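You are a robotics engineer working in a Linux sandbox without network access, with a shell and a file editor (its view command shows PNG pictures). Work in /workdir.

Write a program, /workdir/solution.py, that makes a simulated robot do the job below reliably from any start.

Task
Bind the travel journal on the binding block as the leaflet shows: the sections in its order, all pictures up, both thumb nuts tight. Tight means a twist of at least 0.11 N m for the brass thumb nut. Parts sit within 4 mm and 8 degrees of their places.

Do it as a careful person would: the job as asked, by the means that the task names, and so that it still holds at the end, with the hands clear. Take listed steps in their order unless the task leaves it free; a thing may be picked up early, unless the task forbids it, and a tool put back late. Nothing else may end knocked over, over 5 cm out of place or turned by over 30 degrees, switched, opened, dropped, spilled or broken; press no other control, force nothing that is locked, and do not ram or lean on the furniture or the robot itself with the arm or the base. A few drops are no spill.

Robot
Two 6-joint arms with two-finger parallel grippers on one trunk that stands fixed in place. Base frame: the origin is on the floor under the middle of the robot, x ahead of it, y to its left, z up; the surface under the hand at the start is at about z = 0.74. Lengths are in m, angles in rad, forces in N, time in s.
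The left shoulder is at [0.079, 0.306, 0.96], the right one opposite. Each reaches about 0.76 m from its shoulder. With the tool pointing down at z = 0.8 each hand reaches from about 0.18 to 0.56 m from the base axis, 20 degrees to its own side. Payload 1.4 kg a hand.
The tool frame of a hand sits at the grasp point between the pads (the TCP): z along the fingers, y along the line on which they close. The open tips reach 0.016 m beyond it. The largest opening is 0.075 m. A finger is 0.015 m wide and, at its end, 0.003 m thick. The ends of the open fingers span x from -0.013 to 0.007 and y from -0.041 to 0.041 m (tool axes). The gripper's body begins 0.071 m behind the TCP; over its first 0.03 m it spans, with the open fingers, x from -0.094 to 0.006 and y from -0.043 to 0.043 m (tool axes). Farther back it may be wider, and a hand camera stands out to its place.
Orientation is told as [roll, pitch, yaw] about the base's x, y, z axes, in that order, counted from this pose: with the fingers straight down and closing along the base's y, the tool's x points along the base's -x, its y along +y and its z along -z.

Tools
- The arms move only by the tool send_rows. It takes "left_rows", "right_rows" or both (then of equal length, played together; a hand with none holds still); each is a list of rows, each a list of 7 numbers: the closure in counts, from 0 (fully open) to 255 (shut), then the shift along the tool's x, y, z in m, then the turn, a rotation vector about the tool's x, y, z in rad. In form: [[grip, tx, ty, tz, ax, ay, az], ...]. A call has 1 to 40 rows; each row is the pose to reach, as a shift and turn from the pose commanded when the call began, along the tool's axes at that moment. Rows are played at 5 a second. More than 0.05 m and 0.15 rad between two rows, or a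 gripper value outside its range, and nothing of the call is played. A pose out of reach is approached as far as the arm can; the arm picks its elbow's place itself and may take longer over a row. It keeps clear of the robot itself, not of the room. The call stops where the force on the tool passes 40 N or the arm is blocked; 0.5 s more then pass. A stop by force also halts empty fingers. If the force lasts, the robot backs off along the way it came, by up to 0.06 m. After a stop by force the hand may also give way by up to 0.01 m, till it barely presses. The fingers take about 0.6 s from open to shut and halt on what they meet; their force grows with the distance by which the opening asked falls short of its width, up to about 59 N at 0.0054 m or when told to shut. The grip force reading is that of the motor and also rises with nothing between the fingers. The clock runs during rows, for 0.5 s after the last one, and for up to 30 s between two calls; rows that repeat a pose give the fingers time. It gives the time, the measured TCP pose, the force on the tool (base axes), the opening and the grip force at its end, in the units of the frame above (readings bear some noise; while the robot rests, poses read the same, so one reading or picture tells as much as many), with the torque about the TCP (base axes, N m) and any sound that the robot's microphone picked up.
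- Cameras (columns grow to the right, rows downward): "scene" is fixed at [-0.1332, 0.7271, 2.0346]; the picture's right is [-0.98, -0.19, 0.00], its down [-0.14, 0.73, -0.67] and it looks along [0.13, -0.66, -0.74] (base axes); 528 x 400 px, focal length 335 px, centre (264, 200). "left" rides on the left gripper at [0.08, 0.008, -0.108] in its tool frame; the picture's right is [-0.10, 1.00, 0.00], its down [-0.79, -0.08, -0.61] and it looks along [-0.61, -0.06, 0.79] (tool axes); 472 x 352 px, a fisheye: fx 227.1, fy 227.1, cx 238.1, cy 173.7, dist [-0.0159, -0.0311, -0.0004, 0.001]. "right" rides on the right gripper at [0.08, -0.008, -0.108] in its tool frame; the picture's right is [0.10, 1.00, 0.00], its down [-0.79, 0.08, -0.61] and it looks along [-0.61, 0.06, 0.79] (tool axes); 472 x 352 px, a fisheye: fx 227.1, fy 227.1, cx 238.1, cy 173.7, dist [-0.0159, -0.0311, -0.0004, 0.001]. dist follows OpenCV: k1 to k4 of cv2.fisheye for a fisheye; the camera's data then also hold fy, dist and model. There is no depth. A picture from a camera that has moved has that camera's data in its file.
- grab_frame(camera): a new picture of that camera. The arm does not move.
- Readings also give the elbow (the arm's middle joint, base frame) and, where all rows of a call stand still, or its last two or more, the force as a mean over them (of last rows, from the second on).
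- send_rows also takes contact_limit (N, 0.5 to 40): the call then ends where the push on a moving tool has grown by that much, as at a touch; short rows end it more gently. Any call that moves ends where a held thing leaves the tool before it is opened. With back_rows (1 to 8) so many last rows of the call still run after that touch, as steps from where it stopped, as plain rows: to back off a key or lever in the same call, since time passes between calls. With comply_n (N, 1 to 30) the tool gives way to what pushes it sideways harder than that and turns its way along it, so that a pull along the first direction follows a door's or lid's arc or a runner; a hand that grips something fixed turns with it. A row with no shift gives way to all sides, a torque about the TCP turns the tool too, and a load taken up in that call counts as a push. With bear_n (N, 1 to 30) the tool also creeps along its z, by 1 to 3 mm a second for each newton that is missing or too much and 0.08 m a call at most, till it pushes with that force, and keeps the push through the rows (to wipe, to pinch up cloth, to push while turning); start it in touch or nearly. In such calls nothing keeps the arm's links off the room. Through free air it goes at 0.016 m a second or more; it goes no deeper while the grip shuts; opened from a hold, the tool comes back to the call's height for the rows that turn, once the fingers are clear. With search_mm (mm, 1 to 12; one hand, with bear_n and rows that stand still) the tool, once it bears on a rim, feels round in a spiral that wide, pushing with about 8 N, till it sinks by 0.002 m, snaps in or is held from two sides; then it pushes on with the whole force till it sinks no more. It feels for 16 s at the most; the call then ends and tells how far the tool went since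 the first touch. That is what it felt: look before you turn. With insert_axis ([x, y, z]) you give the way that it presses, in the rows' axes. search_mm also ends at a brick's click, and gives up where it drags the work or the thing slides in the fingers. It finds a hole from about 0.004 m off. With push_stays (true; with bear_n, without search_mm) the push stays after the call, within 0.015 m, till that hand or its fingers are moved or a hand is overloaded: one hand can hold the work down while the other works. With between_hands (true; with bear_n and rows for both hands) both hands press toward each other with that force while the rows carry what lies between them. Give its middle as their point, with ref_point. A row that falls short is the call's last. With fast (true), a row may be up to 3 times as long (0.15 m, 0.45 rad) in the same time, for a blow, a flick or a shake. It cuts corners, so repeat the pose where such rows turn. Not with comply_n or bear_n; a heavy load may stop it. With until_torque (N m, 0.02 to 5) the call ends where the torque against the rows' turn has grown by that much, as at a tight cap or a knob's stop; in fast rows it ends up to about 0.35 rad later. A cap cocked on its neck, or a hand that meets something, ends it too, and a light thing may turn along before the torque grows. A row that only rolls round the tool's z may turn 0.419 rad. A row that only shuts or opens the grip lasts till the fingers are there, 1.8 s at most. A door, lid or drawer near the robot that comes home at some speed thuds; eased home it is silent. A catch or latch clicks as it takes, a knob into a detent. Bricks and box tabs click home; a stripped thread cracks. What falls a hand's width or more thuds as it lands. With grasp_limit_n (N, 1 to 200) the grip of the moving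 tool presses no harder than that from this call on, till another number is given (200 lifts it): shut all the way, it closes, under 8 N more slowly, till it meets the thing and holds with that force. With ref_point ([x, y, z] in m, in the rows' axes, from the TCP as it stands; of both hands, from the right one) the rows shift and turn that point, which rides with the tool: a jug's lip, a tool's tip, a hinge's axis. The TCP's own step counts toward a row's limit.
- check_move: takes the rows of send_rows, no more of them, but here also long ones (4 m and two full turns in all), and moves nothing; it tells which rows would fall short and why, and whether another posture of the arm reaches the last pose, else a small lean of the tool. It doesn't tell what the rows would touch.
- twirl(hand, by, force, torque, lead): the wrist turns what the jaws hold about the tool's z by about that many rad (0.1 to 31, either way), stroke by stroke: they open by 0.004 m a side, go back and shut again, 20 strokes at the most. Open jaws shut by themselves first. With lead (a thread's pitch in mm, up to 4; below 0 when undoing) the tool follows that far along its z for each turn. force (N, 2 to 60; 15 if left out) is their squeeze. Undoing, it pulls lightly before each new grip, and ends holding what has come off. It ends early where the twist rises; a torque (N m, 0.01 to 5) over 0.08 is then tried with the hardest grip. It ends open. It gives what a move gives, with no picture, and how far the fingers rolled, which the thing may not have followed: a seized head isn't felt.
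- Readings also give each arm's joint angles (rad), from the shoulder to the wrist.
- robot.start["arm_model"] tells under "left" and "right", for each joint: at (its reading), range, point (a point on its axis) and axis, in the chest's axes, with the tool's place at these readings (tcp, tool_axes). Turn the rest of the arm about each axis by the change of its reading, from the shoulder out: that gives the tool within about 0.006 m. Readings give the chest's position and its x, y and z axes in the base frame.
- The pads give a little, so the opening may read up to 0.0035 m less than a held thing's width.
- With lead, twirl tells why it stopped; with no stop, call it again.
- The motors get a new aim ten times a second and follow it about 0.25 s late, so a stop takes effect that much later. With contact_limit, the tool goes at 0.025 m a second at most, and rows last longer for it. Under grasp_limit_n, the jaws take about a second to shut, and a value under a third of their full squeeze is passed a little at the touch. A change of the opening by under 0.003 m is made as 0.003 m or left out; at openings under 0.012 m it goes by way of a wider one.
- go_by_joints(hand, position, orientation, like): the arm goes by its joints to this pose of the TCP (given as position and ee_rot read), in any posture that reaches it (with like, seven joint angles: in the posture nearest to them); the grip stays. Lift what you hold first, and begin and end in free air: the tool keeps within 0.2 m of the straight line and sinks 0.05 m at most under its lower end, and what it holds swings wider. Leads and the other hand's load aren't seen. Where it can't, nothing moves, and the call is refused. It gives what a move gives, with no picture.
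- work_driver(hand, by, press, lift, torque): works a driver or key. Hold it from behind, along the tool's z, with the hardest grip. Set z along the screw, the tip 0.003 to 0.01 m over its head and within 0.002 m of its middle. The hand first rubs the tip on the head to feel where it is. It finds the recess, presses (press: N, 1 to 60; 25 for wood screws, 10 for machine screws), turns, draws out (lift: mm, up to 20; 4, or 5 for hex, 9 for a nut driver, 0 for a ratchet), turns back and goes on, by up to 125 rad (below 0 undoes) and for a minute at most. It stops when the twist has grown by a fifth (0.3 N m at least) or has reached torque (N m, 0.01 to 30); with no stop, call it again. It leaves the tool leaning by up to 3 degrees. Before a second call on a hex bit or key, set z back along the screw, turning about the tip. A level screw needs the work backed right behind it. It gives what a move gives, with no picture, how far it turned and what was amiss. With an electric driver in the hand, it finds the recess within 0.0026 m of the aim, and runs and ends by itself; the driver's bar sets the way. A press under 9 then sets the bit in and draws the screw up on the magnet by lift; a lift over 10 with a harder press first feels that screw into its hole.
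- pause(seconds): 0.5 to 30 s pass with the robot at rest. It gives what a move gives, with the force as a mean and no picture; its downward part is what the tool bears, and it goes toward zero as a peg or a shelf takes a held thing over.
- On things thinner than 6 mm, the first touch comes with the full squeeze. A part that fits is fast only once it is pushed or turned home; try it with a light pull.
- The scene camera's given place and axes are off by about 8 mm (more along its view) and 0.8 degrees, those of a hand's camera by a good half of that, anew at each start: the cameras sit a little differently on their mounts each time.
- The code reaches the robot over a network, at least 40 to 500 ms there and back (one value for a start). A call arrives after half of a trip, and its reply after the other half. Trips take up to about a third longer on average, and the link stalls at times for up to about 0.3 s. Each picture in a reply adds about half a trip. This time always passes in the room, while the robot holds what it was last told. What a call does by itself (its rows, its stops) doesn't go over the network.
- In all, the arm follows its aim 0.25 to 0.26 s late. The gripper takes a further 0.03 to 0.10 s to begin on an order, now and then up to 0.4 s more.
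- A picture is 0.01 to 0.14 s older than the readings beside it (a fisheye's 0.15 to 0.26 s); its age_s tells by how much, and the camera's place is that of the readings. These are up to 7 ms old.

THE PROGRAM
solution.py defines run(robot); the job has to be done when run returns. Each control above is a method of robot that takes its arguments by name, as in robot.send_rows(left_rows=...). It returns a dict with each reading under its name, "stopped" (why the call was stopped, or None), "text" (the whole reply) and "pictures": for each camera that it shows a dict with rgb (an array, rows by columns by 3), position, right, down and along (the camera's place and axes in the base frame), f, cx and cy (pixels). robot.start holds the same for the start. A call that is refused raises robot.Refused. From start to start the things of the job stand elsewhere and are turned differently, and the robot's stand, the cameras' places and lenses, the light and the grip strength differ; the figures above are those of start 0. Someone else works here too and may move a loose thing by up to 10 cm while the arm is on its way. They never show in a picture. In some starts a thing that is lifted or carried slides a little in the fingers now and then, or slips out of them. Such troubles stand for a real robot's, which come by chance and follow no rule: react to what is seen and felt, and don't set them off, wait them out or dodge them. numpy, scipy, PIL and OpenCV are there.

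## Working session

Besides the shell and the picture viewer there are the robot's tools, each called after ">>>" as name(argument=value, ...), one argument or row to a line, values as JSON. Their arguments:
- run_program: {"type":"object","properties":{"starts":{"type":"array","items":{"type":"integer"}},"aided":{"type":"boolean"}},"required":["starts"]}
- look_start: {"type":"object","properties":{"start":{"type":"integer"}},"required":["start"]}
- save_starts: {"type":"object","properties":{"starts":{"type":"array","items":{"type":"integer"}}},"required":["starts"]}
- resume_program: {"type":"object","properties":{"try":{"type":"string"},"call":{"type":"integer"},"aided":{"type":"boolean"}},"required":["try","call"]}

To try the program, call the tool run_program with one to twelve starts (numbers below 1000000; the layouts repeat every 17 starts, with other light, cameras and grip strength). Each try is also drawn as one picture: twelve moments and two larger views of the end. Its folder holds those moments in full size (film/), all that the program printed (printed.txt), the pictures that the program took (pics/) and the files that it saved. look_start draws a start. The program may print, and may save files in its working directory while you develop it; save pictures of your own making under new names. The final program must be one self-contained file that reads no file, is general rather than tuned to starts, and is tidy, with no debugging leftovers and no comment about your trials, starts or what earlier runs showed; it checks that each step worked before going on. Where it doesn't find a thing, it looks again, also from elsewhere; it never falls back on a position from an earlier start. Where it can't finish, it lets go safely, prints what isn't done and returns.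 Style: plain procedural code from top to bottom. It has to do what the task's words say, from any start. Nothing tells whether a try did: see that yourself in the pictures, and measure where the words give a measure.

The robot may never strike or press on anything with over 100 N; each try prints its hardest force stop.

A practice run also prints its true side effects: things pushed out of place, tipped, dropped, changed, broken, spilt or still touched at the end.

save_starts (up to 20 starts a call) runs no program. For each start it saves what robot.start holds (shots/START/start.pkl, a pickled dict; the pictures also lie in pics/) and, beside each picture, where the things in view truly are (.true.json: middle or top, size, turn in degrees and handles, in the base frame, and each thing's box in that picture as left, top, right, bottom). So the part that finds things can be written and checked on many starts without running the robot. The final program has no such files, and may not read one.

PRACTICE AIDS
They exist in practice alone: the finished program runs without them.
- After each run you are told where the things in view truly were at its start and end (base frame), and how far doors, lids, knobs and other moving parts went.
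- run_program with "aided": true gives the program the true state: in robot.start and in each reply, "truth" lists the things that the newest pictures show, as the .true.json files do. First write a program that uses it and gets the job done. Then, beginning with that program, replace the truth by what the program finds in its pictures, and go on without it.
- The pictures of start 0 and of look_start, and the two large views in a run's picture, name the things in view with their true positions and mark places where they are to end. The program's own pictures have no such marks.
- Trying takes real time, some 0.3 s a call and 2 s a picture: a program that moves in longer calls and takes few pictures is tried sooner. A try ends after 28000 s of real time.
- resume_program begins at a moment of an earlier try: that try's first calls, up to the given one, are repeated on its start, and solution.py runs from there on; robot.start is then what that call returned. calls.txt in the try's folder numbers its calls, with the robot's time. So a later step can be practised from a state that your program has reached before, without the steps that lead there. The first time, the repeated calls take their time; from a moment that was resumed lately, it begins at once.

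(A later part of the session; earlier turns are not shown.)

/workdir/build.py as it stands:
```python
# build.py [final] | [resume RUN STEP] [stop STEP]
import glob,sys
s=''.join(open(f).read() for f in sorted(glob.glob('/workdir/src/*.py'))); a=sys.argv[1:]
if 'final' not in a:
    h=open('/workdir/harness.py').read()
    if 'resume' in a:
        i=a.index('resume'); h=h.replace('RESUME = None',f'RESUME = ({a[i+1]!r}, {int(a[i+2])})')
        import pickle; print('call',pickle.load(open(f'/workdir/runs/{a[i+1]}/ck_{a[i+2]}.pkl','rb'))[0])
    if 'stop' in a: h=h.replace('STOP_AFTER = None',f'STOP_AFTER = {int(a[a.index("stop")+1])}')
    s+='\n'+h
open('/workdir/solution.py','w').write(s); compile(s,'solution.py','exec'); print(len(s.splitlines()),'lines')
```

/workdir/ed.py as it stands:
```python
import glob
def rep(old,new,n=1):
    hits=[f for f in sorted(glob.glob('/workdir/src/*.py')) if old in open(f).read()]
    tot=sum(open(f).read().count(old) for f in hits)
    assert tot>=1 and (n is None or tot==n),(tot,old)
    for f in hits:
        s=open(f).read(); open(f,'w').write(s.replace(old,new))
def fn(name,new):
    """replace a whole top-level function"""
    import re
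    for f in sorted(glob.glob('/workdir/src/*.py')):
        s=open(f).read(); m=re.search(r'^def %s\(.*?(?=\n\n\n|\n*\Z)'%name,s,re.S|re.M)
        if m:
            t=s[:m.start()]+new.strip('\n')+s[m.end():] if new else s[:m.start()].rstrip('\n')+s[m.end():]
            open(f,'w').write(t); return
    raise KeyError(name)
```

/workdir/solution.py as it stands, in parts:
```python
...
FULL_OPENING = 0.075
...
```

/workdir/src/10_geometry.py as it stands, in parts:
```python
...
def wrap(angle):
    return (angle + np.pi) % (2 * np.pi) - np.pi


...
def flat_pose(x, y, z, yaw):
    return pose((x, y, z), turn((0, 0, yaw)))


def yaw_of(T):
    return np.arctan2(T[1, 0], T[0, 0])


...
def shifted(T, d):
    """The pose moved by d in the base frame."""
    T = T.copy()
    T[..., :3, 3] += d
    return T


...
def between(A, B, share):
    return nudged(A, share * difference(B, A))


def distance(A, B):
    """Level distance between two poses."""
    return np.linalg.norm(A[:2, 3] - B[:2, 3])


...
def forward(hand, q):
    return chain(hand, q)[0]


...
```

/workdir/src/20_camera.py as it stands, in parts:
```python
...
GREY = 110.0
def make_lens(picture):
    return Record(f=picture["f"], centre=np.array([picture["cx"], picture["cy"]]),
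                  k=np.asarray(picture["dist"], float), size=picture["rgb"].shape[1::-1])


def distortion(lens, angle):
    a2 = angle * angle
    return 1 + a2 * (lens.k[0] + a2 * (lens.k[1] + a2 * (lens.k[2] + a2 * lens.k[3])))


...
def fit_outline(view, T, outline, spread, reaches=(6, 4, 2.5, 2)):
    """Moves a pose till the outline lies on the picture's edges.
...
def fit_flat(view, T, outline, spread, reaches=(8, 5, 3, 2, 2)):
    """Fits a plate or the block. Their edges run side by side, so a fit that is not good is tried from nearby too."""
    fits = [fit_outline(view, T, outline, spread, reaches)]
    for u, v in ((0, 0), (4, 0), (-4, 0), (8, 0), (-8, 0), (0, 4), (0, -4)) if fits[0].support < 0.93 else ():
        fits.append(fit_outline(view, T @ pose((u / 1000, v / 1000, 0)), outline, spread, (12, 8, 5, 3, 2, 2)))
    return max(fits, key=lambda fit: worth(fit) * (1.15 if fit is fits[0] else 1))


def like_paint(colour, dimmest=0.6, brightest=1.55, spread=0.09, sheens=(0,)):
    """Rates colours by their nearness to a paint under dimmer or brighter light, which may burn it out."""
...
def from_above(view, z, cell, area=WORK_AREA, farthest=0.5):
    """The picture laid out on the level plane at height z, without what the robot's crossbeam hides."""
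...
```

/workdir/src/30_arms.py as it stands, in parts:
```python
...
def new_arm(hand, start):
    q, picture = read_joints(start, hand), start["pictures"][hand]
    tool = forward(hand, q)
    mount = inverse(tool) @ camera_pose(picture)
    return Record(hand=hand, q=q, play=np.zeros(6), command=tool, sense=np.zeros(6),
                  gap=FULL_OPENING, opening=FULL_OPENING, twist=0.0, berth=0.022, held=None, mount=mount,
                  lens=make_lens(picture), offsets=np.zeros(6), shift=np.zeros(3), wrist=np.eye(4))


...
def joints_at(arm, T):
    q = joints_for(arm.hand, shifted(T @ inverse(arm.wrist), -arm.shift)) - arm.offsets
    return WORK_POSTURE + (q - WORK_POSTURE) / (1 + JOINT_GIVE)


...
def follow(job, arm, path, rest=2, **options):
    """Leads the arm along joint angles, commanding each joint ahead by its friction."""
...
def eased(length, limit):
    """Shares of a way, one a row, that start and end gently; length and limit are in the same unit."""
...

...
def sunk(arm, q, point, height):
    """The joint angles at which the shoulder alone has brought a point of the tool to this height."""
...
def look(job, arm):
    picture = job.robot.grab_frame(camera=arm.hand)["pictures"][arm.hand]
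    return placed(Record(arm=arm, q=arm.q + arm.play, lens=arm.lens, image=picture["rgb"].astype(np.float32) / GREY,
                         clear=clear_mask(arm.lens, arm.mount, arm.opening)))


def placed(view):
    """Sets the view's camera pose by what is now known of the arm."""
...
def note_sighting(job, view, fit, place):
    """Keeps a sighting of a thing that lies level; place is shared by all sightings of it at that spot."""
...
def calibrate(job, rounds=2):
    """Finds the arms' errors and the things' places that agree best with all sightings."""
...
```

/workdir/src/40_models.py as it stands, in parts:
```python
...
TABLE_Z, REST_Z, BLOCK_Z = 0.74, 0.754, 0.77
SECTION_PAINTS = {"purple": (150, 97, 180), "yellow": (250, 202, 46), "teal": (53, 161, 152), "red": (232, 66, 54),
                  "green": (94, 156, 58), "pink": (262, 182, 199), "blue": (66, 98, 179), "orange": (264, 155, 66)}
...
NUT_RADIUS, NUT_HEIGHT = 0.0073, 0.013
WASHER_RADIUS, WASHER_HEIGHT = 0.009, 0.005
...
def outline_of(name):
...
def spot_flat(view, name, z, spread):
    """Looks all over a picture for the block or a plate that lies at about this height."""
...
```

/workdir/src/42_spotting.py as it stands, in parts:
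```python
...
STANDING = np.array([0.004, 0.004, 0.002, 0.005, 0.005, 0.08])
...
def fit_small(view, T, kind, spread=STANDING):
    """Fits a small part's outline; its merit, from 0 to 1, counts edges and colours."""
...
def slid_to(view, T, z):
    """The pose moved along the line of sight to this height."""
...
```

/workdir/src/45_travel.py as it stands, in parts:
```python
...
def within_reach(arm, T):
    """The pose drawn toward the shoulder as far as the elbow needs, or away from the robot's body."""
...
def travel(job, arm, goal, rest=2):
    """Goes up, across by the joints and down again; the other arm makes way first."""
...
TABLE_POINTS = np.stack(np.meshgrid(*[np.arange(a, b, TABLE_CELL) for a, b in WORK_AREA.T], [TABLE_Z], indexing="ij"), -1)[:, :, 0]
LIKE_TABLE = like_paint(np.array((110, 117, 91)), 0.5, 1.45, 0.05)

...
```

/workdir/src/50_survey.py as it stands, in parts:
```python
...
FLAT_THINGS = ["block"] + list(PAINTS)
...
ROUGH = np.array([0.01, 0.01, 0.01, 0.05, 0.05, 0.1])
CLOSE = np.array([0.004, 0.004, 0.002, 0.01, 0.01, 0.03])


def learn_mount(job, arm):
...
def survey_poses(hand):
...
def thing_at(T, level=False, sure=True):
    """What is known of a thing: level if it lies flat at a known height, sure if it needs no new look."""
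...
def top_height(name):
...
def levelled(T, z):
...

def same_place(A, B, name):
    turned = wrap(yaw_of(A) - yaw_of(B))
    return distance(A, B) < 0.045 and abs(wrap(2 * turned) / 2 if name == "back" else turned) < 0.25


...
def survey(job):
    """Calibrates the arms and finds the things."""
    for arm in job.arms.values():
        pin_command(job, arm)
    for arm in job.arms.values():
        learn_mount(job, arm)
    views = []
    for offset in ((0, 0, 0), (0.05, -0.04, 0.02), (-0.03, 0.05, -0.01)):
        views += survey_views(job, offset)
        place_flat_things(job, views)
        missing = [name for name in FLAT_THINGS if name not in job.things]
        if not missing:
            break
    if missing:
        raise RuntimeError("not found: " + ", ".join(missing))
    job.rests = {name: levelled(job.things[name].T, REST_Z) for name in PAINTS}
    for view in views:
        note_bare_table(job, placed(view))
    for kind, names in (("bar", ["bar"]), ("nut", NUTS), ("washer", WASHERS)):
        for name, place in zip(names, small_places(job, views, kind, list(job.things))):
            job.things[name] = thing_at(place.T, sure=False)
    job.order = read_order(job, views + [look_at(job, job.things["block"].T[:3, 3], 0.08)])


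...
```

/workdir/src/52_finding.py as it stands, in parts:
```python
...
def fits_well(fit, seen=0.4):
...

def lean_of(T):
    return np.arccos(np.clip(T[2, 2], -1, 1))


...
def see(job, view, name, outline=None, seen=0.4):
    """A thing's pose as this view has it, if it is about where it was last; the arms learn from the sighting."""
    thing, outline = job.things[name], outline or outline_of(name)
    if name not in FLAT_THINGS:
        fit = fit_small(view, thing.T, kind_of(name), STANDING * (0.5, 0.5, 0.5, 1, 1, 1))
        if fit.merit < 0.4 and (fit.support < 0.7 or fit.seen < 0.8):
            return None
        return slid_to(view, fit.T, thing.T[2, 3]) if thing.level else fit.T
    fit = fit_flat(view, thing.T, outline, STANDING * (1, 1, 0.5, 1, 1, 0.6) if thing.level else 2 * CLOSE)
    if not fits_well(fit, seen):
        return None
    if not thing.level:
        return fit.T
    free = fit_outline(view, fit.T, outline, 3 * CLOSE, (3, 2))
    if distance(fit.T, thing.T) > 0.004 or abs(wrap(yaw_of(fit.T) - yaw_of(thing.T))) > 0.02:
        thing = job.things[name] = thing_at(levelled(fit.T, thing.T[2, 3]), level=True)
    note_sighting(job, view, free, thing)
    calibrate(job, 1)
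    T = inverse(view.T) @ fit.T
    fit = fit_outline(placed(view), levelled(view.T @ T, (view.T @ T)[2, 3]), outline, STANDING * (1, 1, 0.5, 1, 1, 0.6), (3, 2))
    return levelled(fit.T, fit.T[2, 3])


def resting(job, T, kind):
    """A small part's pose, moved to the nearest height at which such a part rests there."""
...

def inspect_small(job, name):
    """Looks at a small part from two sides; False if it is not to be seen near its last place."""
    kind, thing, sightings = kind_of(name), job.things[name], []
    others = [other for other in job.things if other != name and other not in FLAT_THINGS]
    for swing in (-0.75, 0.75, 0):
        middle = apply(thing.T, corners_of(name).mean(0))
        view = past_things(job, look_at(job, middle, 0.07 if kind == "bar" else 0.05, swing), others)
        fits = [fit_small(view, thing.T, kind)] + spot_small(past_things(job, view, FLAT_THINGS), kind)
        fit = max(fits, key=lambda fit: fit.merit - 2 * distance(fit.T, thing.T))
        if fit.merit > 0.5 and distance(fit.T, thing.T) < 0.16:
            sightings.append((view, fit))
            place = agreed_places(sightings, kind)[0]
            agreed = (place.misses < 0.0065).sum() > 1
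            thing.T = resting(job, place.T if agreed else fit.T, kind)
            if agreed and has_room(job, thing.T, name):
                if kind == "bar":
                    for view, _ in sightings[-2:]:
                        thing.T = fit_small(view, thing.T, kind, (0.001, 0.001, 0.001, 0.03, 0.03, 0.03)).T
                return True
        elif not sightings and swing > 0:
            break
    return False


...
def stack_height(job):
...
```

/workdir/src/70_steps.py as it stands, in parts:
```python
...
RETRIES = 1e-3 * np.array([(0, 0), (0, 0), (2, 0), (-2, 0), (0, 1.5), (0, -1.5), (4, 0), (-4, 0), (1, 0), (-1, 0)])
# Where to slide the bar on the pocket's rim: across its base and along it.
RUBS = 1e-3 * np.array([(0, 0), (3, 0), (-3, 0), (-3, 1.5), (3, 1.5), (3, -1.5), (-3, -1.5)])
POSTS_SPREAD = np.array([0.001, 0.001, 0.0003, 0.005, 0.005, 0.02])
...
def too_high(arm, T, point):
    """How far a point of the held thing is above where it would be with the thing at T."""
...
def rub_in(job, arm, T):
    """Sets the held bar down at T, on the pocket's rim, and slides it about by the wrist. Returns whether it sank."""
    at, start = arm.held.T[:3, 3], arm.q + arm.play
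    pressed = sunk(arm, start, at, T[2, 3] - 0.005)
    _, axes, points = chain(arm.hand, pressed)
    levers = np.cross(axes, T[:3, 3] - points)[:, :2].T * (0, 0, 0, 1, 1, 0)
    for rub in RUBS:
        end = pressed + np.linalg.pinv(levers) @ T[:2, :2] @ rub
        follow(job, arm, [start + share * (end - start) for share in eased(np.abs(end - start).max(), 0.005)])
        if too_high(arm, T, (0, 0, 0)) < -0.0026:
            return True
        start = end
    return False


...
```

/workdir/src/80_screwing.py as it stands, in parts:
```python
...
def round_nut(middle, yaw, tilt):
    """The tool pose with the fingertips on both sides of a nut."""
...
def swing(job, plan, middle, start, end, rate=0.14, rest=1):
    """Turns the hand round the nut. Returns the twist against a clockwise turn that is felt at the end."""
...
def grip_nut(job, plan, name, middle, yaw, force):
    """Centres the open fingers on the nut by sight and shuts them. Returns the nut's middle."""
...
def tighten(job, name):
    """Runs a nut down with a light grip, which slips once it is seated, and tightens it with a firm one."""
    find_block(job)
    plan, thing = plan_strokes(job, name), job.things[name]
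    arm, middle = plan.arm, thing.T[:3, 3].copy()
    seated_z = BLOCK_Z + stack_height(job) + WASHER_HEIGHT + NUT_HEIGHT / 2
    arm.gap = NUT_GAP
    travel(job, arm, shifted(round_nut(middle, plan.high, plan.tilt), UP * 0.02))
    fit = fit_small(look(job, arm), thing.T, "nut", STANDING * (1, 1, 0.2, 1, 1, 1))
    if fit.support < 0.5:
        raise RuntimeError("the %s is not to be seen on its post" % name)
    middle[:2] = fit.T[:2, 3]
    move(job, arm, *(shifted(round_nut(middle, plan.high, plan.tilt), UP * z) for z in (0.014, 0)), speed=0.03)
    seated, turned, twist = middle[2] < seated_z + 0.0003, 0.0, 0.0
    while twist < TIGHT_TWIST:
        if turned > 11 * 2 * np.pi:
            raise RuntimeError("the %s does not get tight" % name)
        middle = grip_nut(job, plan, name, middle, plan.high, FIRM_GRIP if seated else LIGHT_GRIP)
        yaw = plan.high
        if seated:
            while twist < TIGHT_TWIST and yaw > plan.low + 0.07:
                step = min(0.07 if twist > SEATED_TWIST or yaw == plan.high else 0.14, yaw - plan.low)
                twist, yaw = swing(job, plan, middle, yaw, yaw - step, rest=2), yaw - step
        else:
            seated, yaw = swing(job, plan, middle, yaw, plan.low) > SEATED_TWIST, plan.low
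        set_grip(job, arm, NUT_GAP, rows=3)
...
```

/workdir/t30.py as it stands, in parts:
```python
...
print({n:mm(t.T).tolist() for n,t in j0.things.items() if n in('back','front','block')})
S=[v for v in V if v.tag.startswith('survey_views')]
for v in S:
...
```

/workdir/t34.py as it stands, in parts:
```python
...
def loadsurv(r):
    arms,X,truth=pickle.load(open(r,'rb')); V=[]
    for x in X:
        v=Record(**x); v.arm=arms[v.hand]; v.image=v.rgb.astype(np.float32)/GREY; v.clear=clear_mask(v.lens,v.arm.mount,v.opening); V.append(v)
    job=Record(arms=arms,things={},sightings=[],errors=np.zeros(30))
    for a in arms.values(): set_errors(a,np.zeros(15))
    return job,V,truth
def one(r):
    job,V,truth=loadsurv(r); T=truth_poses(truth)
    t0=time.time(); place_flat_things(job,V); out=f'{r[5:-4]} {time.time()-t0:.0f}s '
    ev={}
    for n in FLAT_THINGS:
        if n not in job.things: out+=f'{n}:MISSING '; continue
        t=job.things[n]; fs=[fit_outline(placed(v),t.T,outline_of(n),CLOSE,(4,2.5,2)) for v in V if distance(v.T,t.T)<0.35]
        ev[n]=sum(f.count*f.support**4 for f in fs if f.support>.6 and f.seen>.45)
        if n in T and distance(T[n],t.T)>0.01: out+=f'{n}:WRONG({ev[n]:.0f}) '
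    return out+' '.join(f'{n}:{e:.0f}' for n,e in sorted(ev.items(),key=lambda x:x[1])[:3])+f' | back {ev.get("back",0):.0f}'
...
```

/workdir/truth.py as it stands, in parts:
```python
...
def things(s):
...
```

```bash
cd /workdir && cat > e5.py <<'E'
from ed import *
# colour balance
rep('''def distortion(lens, angle):''','''def balanced(image, gains):
    """The picture with each colour scaled; what is burnt out stays so."""
    return (image * gains ** (1 - (image * GREY / 255) ** 4)).astype(np.float32)


def distortion(lens, angle):''')
rep('lens=make_lens(picture), offsets','lens=make_lens(picture), gains=np.ones(3), offsets')
rep('image=picture["rgb"].astype(np.float32) / GREY,','image=balanced(picture["rgb"] / GREY, arm.gains),')
rep('LIKE_TABLE = like_paint(np.array((110, 117, 91)), 0.5, 1.45, 0.05)','TABLE_PAINT = np.array([106, 114, 89.5])\nLIKE_TABLE = like_paint(TABLE_PAINT, 0.5, 1.5, 0.05)')
fn('survey_views','''def balance_colours(arm, views):
    """Takes a camera's colour cast, as the table shows it, out of these views and all later ones."""
    plans = [from_above(view, TABLE_Z, 0.01, farthest=0.42) for view in views]
    colours = np.vstack([plan.image[plan.clear > 0] for plan in plans])
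    table = colours[like_paint(TABLE_PAINT, 0.5, 1.45, 0.12)(colours) > 0.4]
    if len(table) > 500:
        gains = np.clip(TABLE_PAINT / GREY / np.median(table, 0), 0.82, 1.22)
        arm.gains = arm.gains * gains
        for view in views:
            view.image = balanced(view.image, gains)


def survey_views(job, offset=(0, 0, 0)):
    views = []
    for arm in job.arms.values():
        arm.gap, own = FULL_OPENING, []
        for T in survey_poses(arm.hand):
            travel(job, arm, within_reach(arm, shifted(T, offset)))
            own.append(look(job, arm))
        if not job.things:
            balance_colours(arm, own)
        views += own
    return views
''')
fn('same_place','''def same_place(A, B):
    return distance(A, B) < 0.045 and abs(wrap(yaw_of(A) - yaw_of(B))) < 0.25
''')
fn('place_flat_things','''def evidence(sightings):
    return sum(fit.count * fit.support ** 4 for _, fit in sightings)


def sightings_at(views, name, T):
    """The views that show a flat thing at T, each with its fit."""
    fits = [(view, fit_outline(placed(view), T, outline_of(name), CLOSE, (4, 2.5, 2))) for view in views if distance(view.T, T) < 0.35]
    return [(view, fit) for view, fit in fits if fit.support > 0.6 and fit.seen > 0.45]


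def calibrate_roughly(job, views):
    """Takes for each coloured thing the place that most views agree on, and calibrates the arms by them."""
    for name in ["block", "front"] + list(SECTION_PAINTS):
        sightings = [(view, spot_flat(placed(view), name, top_height(name), ROUGH)) for view in views]
        sightings = [(view, fit) for view, fit in sightings if fit]
        groups = [[(view, fit) for view, fit in sightings if same_place(fit.T, lead.T)] for _, lead in sightings]
        if groups:
            group = max(groups, key=evidence)
            job.things[name] = thing_at(levelled(max(group, key=lambda s: s[1].count)[1].T, top_height(name)), level=True)
            for view, fit in group:
                note_sighting(job, view, fit, job.things[name])
    calibrate(job, 5)


def place_flat_things(job, views):
    """Keeps or finds for each flat thing a place that the views bear out, and calibrates the arms by them."""
    job.sightings = []
    for name in FLAT_THINGS:
        places = [job.things.pop(name).T] if name in job.things else []
        if not places or evidence(sightings_at(views, name, places[0])) < 60:
            fits = [spot_flat(placed(view), name, top_height(name), ROUGH * (1, 1, 0.2, 0.2, 0.2, 1)) for view in views]
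            places += [levelled(fit.T @ flat_pose(0, 0, 0, yaw), top_height(name)) for fit in fits if fit for yaw in (0, np.pi)]
        T, sightings = max(((T, sightings_at(views, name, T)) for T in places), key=lambda s: evidence(s[1]), default=(None, []))
        if evidence(sightings) > 60:
            job.things[name] = thing_at(T, level=True)
            for view, fit in sightings:
                note_sighting(job, view, fit, job.things[name])
    calibrate(job, 3)
''')
rep('''        views += survey_views(job, offset)
        place_flat_things(job, views)
''','''        views += survey_views(job, offset)
        if len(job.things) < 5:
            calibrate_roughly(job, views)
        place_flat_things(job, views)
''')
# a move of a flat thing needs a clear sighting
rep('''    fit = fit_flat(view, thing.T, outline, STANDING * (1, 1, 0.5, 1, 1, 0.6) if thing.level else 2 * CLOSE)
    if not fits_well(fit, seen):
        return None
    if not thing.level:
        return fit.T
    free = fit_outline(view, fit.T, outline, 3 * CLOSE, (3, 2))
    if distance(fit.T, thing.T) > 0.004 or abs(wrap(yaw_of(fit.T) - yaw_of(thing.T))) > 0.02:
''','''    fit = fit_flat(view, thing.T, outline, LEVEL if thing.level else 2 * CLOSE)
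    if not thing.level:
        return fit.T if fits_well(fit, seen) else None
    if has_moved(thing.T, fit.T) and (fit.support < 0.8 or fit.seen < 0.45):
        fit = fit_outline(view, thing.T, outline, LEVEL, (5, 3, 2, 2))
        fit.support *= not has_moved(thing.T, fit.T)
    if not fits_well(fit, seen):
        return None
    free = fit_outline(view, fit.T, outline, 3 * CLOSE, (3, 2))
    if has_moved(thing.T, fit.T):
''')
rep('outline, STANDING * (1, 1, 0.5, 1, 1, 0.6), (3, 2))','outline, LEVEL, (3, 2))')
rep('CLOSE = np.array([0.004, 0.004, 0.002, 0.01, 0.01, 0.03])\n','CLOSE = np.array([0.004, 0.004, 0.002, 0.01, 0.01, 0.03])\nLEVEL = np.array([0.004, 0.004, 0.001, 0.005, 0.005, 0.05])\n')
rep('''def lean_of(T):''','''def has_moved(before, now):
    return distance(before, now) > 0.004 or abs(wrap(yaw_of(before) - yaw_of(now))) > 0.02


def lean_of(T):''')
# the bar's height by its size
rep('''def inspect_small(job, name):''','''def sized_bar(job, sightings, T):
    """The bar's pose at T, or at another height if its size in the views suits that better."""
    guesses = [T] + [slid_to(view, fit.T, resting(job, fit.T, "bar")[2, 3]) for view, fit in sightings]
    options = [[fit_small(view, T, "bar", (0.001, 0.001, 0.0005, 0.01, 0.01, 0.03)) for view, _ in sightings] for T in guesses]
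    first, second = max(options, key=lambda fits: sum(fit.merit for fit in fits))
    return between(first.T, second.T, 0.5)


def inspect_small(job, name):''')
rep('''                if kind == "bar":
                    for view, _ in sightings[-2:]:
                        thing.T = fit_small(view, thing.T, kind, (0.001, 0.001, 0.001, 0.03, 0.03, 0.03)).T
''','''                if kind == "bar":
                    thing.T = sized_bar(job, sightings[-2:], thing.T)
''')
# rubbing
rep('''# Where to slide the bar on the pocket's rim: across its base and along it.
RUBS = 1e-3 * np.array([(0, 0), (3, 0), (-3, 0), (-3, 1.5), (3, 1.5), (3, -1.5), (-3, -1.5)])''',
'''# Where to urge the bar on the pocket's rim, across its base and along it; friction takes half of the way.
RUBS = 1e-3 * np.array([(0, 0), (6, 0), (-6, 0), (6, 2), (-6, 2), (6, -2), (-6, -2)])''')
rep('pressed = sunk(arm, start, at, T[2, 3] - 0.005)','pressed = sunk(arm, start, at, T[2, 3] - 0.0065)')
rep('for share in eased(np.abs(end - start).max(), 0.005)])\n        if too_high(arm, T, (0, 0, 0)) < -0.0026:','for share in eased(np.abs(end - start).max(), 0.006)])\n        if too_high(arm, T, (0, 0, 0)) < -0.0034:')
# strokes
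fn('swing','''def swing(job, plan, middle, start, end, rest=1):
    """Turns the hand round the nut. Returns the twist against a clockwise turn that is felt at the end.

    The wrist lags behind the arm's other joints, so the hand goes slowly where the wrist has much to do.
    """
    arm, yaws = plan.arm, np.linspace(start, end, 25)
    joints = joints_at(arm, np.array([round_nut(middle, yaw, plan.tilt) for yaw in yaws]))
    lagging = np.c_[joints[1:, :3], joints[:-1, 3:]]
    strays = np.linalg.norm((forward(arm.hand, joints[1:]) - forward(arm.hand, lagging))[:, :3, 3], axis=1)
    rows = np.r_[0, np.cumsum(np.maximum(strays / 0.007, abs(yaws[1] - yaws[0]) / 0.14))]
    path = [joints_at(arm, round_nut(middle, yaw, plan.tilt)) for yaw in np.interp(eased(rows[-1], 1) * rows[-1], rows, yaws)]
    follow(job, arm, path, rest)
    return arm.twist
''')
rep('seated_z = BLOCK_Z + stack_height(job) + WASHER_HEIGHT + NUT_HEIGHT / 2\n','seated_z = BLOCK_Z + stack_height(job) + WASHER_HEIGHT + NUT_HEIGHT / 2 - 0.0007\n')
rep('''    seated, turned, twist = middle[2] < seated_z + 0.0003, 0.0, 0.0
''','''    seated, turned, twist = False, 0.0, 0.0
''')
rep('''        middle = grip_nut(job, plan, name, middle, plan.high, FIRM''','''        seated = seated or middle[2] <= seated_z + 0.0001
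        middle = grip_nut(job, plan, name, middle, plan.high, FIRM''')
E
python e5.py && python - <<'E'
import re
s=open('/workdir/t34.py').read()
s=s.replace("t0=time.time(); place_flat_things(job,V)","t0=time.time(); calibrate_roughly(job,V); place_flat_things(job,V)")
s=s.replace("    return job,V,truth","    for a in arms.values():\n        a.gains=np.ones(3); balance_colours(a,[v for v in V if v.arm is a])\n    return job,V,truth")
s=s.replace("        if n in T and","        if n in T and abs(wrap(yaw_of(T[n])-yaw_of(t.T)))>.1: out+=f'{n}:TURNED '\n        if n in T and")
open('/workdir/t34.py','w').write(s)
E
OMP_NUM_THREADS=1 timeout 560 python t34.py | awk '{$2="";printf "%s; ",$0}'
```

```text
009_start1  block:320 front:379 back:402 | back 402; 009_start11  back:316 block:328 yellow:358 | back 316; 009_start4  yellow:299 front:349 back:381 | back 381; 009_start6  back:334 front:335 block:468 | back 334; 019_start34  front:158 teal:256 pink:402 | back 482; 019_start36  front:223 back:343 pink:469 | back 343; 019_start37  front:271 back:387 teal:445 | back 387; 019_start39  back:216 yellow:290 block:420 | back 216; 019_start41  front:158 back:328 block:459 | back 328; 019_start42  front:307 teal:355 back:465 | back 465; 019_start43  back:362 front:434 pink:444 | back 362; 019_start44  front:269 back:417 teal:433 | back 417; 019_start46  back:385 blue:458 front:496 | back 385; 019_start47  front:163 teal:355 back:404 | back 404; 019_start48  teal:377 front:398 back:424 | back 424; 019_start50  back:160 yellow:324 front:340 | back 160; 022_start5  back:244 yellow:309 front:424 | back 244; 026_start14  back:371 front:428 teal:430 | back 371; 026_start16  back:111 front:304 yellow:317 | back 111; 026_start2  front:207 back:409 block:464 | back 409; 026_start6  back:269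 front:364 block:454 | back 269; 029_start14  front:404 teal:417 block:435 | back 454; 029_start16  back:141 front:294 yellow:307 | back 141; 029_start2  front:177 back:378 pink:481 | back 378; 029_start4  yellow:301 front:310 back:359 | back 359; 
```

```bash
cd /workdir && wc -l src/*.py && python build.py && wc -l solution.py && ls runs | tail -8
```

```text
   156 src/10_geometry.py
   321 src/20_camera.py
   292 src/30_arms.py
   224 src/40_models.py
   153 src/42_spotting.py
   167 src/45_travel.py
   177 src/50_survey.py
   208 src/52_finding.py
   289 src/55_grasps.py
   210 src/60_handling.py
   241 src/70_steps.py
    95 src/80_screwing.py
    38 src/90_run.py
  2571 total
2719 lines
2719 solution.py
027_start2
027_start9
028_start4
029_start14
029_start16
029_start2
029_start4
030_start2
```

```bash
cd /workdir && cat src/90_run.py && cat harness.py && cat build.py
```

```text
# ---------------------------------------------------------------- the job

def binding_steps(job):
    """The leaflet's steps: what each brings about, its routine and the routine's arguments."""
    return ([("the post bar in its pocket", set_bar)]
            + [("the %s %s laid on" % (name, "section" if name in SECTION_PAINTS else "cover"), lay_plate, name)
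               for name in ["back"] + job.order + ["front"]]
            + [("the %s on" % name, put_washer, name, hole) for name, hole in zip(WASHERS, HOLES)]
            + [("the %s on" % name, put_nut, name, hole) for name, hole in zip(NUTS, HOLES)]
            + [("the stack evened up", square_stack)]
            + [("the %s tight" % name, tighten, name) for name in NUTS + NUTS[:1]]
            + [("the stack evened up again", square_stack)])


def clear_away(job):
    free_hands(job)
    for arm in job.arms.values():
        park(job, arm)


def run(robot):
    job = new_job(robot)
    steps = [("the whole binding",)]
    try:
        persist(job, survey)
        steps = binding_steps(job)
        while steps:
            persist(job, *steps[0][1:])
            steps.pop(0)
        print("The journal is bound.")
    except RuntimeError as error:
        print("Stopped, as %s. Not done: %s." % (error, "; ".join(step[0] for step in steps)))
    try:
        persist(job, clear_away)
    except RuntimeError as error:
        print("The hands are not clear, as %s." % error)

# ================================================================ development harness (not part of the final program)
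import pickle, sys, time, traceback, os
np.set_printoptions(linewidth=220, suppress=True, precision=2)
RESUME = None
STOP_AFTER = None
TR = Record(file=None, depth=0, robot=None)


class Spy:
    def __init__(s, robot, n=0):
        s.r = robot; s.start = robot.start; s.Refused = robot.Refused; s.n = n; s.t = robot.start.get('time', 0)
        s.truth = robot.start.get('truth'); s.log = []; s.views = []; s.tag = ''; s.last = robot.start

    def __getattr__(s, n):
        f = getattr(s.r, n)

        def g(**k):
            s.n += 1
            try:
                r = f(**k)
            except s.Refused as e:
                say(f'[REFUSED {n}: {e}]'); raise
            s.t = r.get('time', s.t); s.truth = r.get('truth', s.truth)
            if 'left_position' in r: s.last = r
            s.log.append((s.n, n, k, {a: b for a, b in r.items() if a not in ('pictures', 'truth')}))
            if r.get('stopped'): say(f'[STOPPED {n}: {r["stopped"]}]')
            for line in r.get('text', '').splitlines():
                if 'sound' in line.lower() or 'heard' in line.lower(): say('[SOUND ' + line + ']')
            return r
        return g


def say(text):
    TR.file.write(f'{TR.robot.n:4d} {TR.robot.t:6.0f} ' + ' ' * TR.depth + text + '\n'); TR.file.flush()


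def brief(x):
    if x is None or isinstance(x, (bool, np.bool_, str, int)): return str(x)
    if isinstance(x, (float, np.floating)): return f'{x:.4g}'
    if isinstance(x, np.ndarray) and x.shape == (4, 4):
        return '<%.1f %.1f %.1f y%.1f l%.1f>' % (*(x[:3, 3] * 1e3), np.degrees(yaw_of(x)), np.degrees(np.arccos(np.clip(abs(x[2, 2]), 0, 1))))
    if isinstance(x, np.ndarray): return str(np.round(x * 1e3, 1)) if x.size < 7 else '.'
    if isinstance(x, Record):
        d = vars(x)
        if 'robot' in d: return ''
        if 'hand' in d and 'image' not in d: return x.hand[0].upper()
        if 'grasp' in d and 'goal' in d:
            g = x.grasp; R = g.T[:3, :3]
            return f"{x.arm.hand[0].upper()} c{x.cost:.1f} p{brief(g.point)} t{np.degrees(g.tilt):.0f} r{np.degrees(np.arcsin(R[2,1])):.0f} y{np.degrees(np.arctan2(-R[0,1],R[1,1])):.0f}" + (' via' + brief(x.goal.T) if x.goal.floor else '')
        if 'support' in d: return f"fit s{x.support:.2f} v{x.seen:.2f} m{d.get('merit', 0):.2f} {brief(x.T)}"
        if 'low' in d and 'tilt' in d: return f"{x.arm.hand[0].upper()} t{np.degrees(x.tilt):.0f} {x.low:.2f}..{x.high:.2f}"
        if 'first' in d: return f"{x.arm.hand[0].upper()} {brief(x.first)} {brief(x.last)}"
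        if 'short' in d: return f"c{brief(x.contact)} d{brief(x.direction)} l{x.length:.3f} short{x.short:.3f}"
        return ''
    if isinstance(x, (tuple, list)): return '(' + ','.join(brief(y) for y in x) + ')' if len(x) < 5 else '.'
    return ''


def traced(name, nest, args=True, when=None):
    f = globals()[name]

    def g(*a, **k):
        caller = sys._getframe(1).f_code.co_name
        if when and caller not in when: return f(*a, **k)
        head = name + ' ' + (' '.join(filter(None, (brief(x) for x in a))) if args else '')
        if nest: say(head); TR.depth += 1
        t0 = time.process_time()
        try:
            r = f(*a, **k)
        except RuntimeError as e:
            if not getattr(e, 'said', 0): say(f'!! {name}: {e}'); e.said = 1
            raise
        finally:
            TR.depth -= nest
        dt = time.process_time() - t0
        if not nest: say(head + ' -> ' + brief(r) + (f' ({dt:.0f}s cpu)' if dt > 3 else ''))
        elif r is not None: say(' ' + name + ' -> ' + brief(r))
        return r
    globals()[name] = g


for _n in 'survey feel_nut set_bar stand_bar_on_block lay_plate put_washer put_nut square_stack tighten pick put_down slide inspect_small inspect_plate find_block free_hands bar_is_seated plate_is_down clear_away'.split():
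    if _n in globals(): traced(_n, 1, _n != 'put_down')
for _n in 'see see_held too_high rub_in feel_floor plan_slide plan_hook plan_strokes grip_nut likely_places'.split():
    if _n in globals(): traced(_n, 0, _n in ('see', 'plan_slide', 'likely_places'))
traced('plan_move', 0, False); traced('settle', 0, False); traced('swing', 0, False); traced("look_at_block", 0, False)
traced('fit_outline', 0, False, ("look_at_block", "plate_is_down", 'grip_nut', 'see', 'inspect_plate'))
traced('fit_small', 0, False, ('see', 'bar_is_seated', 'thread_ring', 'tighten', 'inspect_small'))
_set_grip = set_grip


def set_grip(job, arm, gap, *a, **k):
    _set_grip(job, arm, gap, *a, **k)
    if gap == 0: say(f'shut -> {arm.opening * 1e3:.1f}')


_look = look


def look(job, arm):
    v = _look(job, arm); r = job.robot
    r.views.append(dict(n=r.n, tag=sys._getframe(1).f_code.co_name + ':' + r.tag, hand=arm.hand, q=v.q, T=v.T.copy(),
                        rgb=np.round(v.image * GREY).astype(np.uint8), opening=arm.opening, mount=arm.mount, lens=arm.lens, truth=r.truth,
                        held=None if arm.held is None else (arm.held.name, arm.held.T.copy()), things={k: t.T.copy() for k, t in job.things.items()}))
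    return v


def checkpoint(job, name):
    r = job.robot; job.robot = None
    pickle.dump((r.n, job), open(f'ck_{name}.pkl', 'wb')); job.robot = r
    say(f'## checkpoint {name}')


_persist = persist
STEP = Record(k=0)


def persist(job, step, *arguments):
    TR.job = job
    job.robot.tag = arguments[0] if arguments else ''
    if RESUME and STEP.k <= RESUME[1]:
        if STEP.k == RESUME[1]:
            n, old = pickle.load(open(f'/workdir/runs/{RESUME[0]}/ck_{RESUME[1]}.pkl', 'rb'))
            old.robot = job.robot; old.robot.n = n; vars(job).update(vars(old))
        elif STEP.k == 0:
            job.order = pickle.load(open(f'/workdir/runs/{RESUME[0]}/ck_0.pkl', 'rb'))[1].order
        STEP.k += 1
        return
    if STOP_AFTER is not None and STEP.k > STOP_AFTER: return
    _persist(job, step, *arguments)
    checkpoint(job, STEP.k); STEP.k += 1


_run = run


def run(robot):
    TR.file = open('trace.txt', 'w'); TR.robot = Spy(robot); STEP.k = 0; TR.depth = 0
    try:
        _run(TR.robot)
    except Exception:
        say(traceback.format_exc()); print(traceback.format_exc()[-600:])
    finally:
        pickle.dump(dict(views=TR.robot.views, log=TR.robot.log), open('dev.pkl', 'wb')); checkpoint(TR.job, 'end')
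        text = open('trace.txt').read()
        print(f'calls {TR.robot.n} t {TR.robot.t:.0f} pictures {len(TR.robot.views)} mishaps {text.count("!!")}')
# build.py [final] | [resume RUN STEP] [stop STEP]
import glob,sys
s=''.join(open(f).read() for f in sorted(glob.glob('/workdir/src/*.py'))); a=sys.argv[1:]
if 'final' not in a:
    h=open('/workdir/harness.py').read()
    if 'resume' in a:
        i=a.index('resume'); h=h.replace('RESUME = None',f'RESUME = ({a[i+1]!r}, {int(a[i+2])})')
        import pickle; print('call',pickle.load(open(f'/workdir/runs/{a[i+1]}/ck_{a[i+2]}.pkl','rb'))[0])
    if 'stop' in a: h=h.replace('STOP_AFTER = None',f'STOP_AFTER = {int(a[a.index("stop")+1])}')
    s+='\n'+h
open('/workdir/solution.py','w').write(s); compile(s,'solution.py','exec'); print(len(s.splitlines()),'lines')
```

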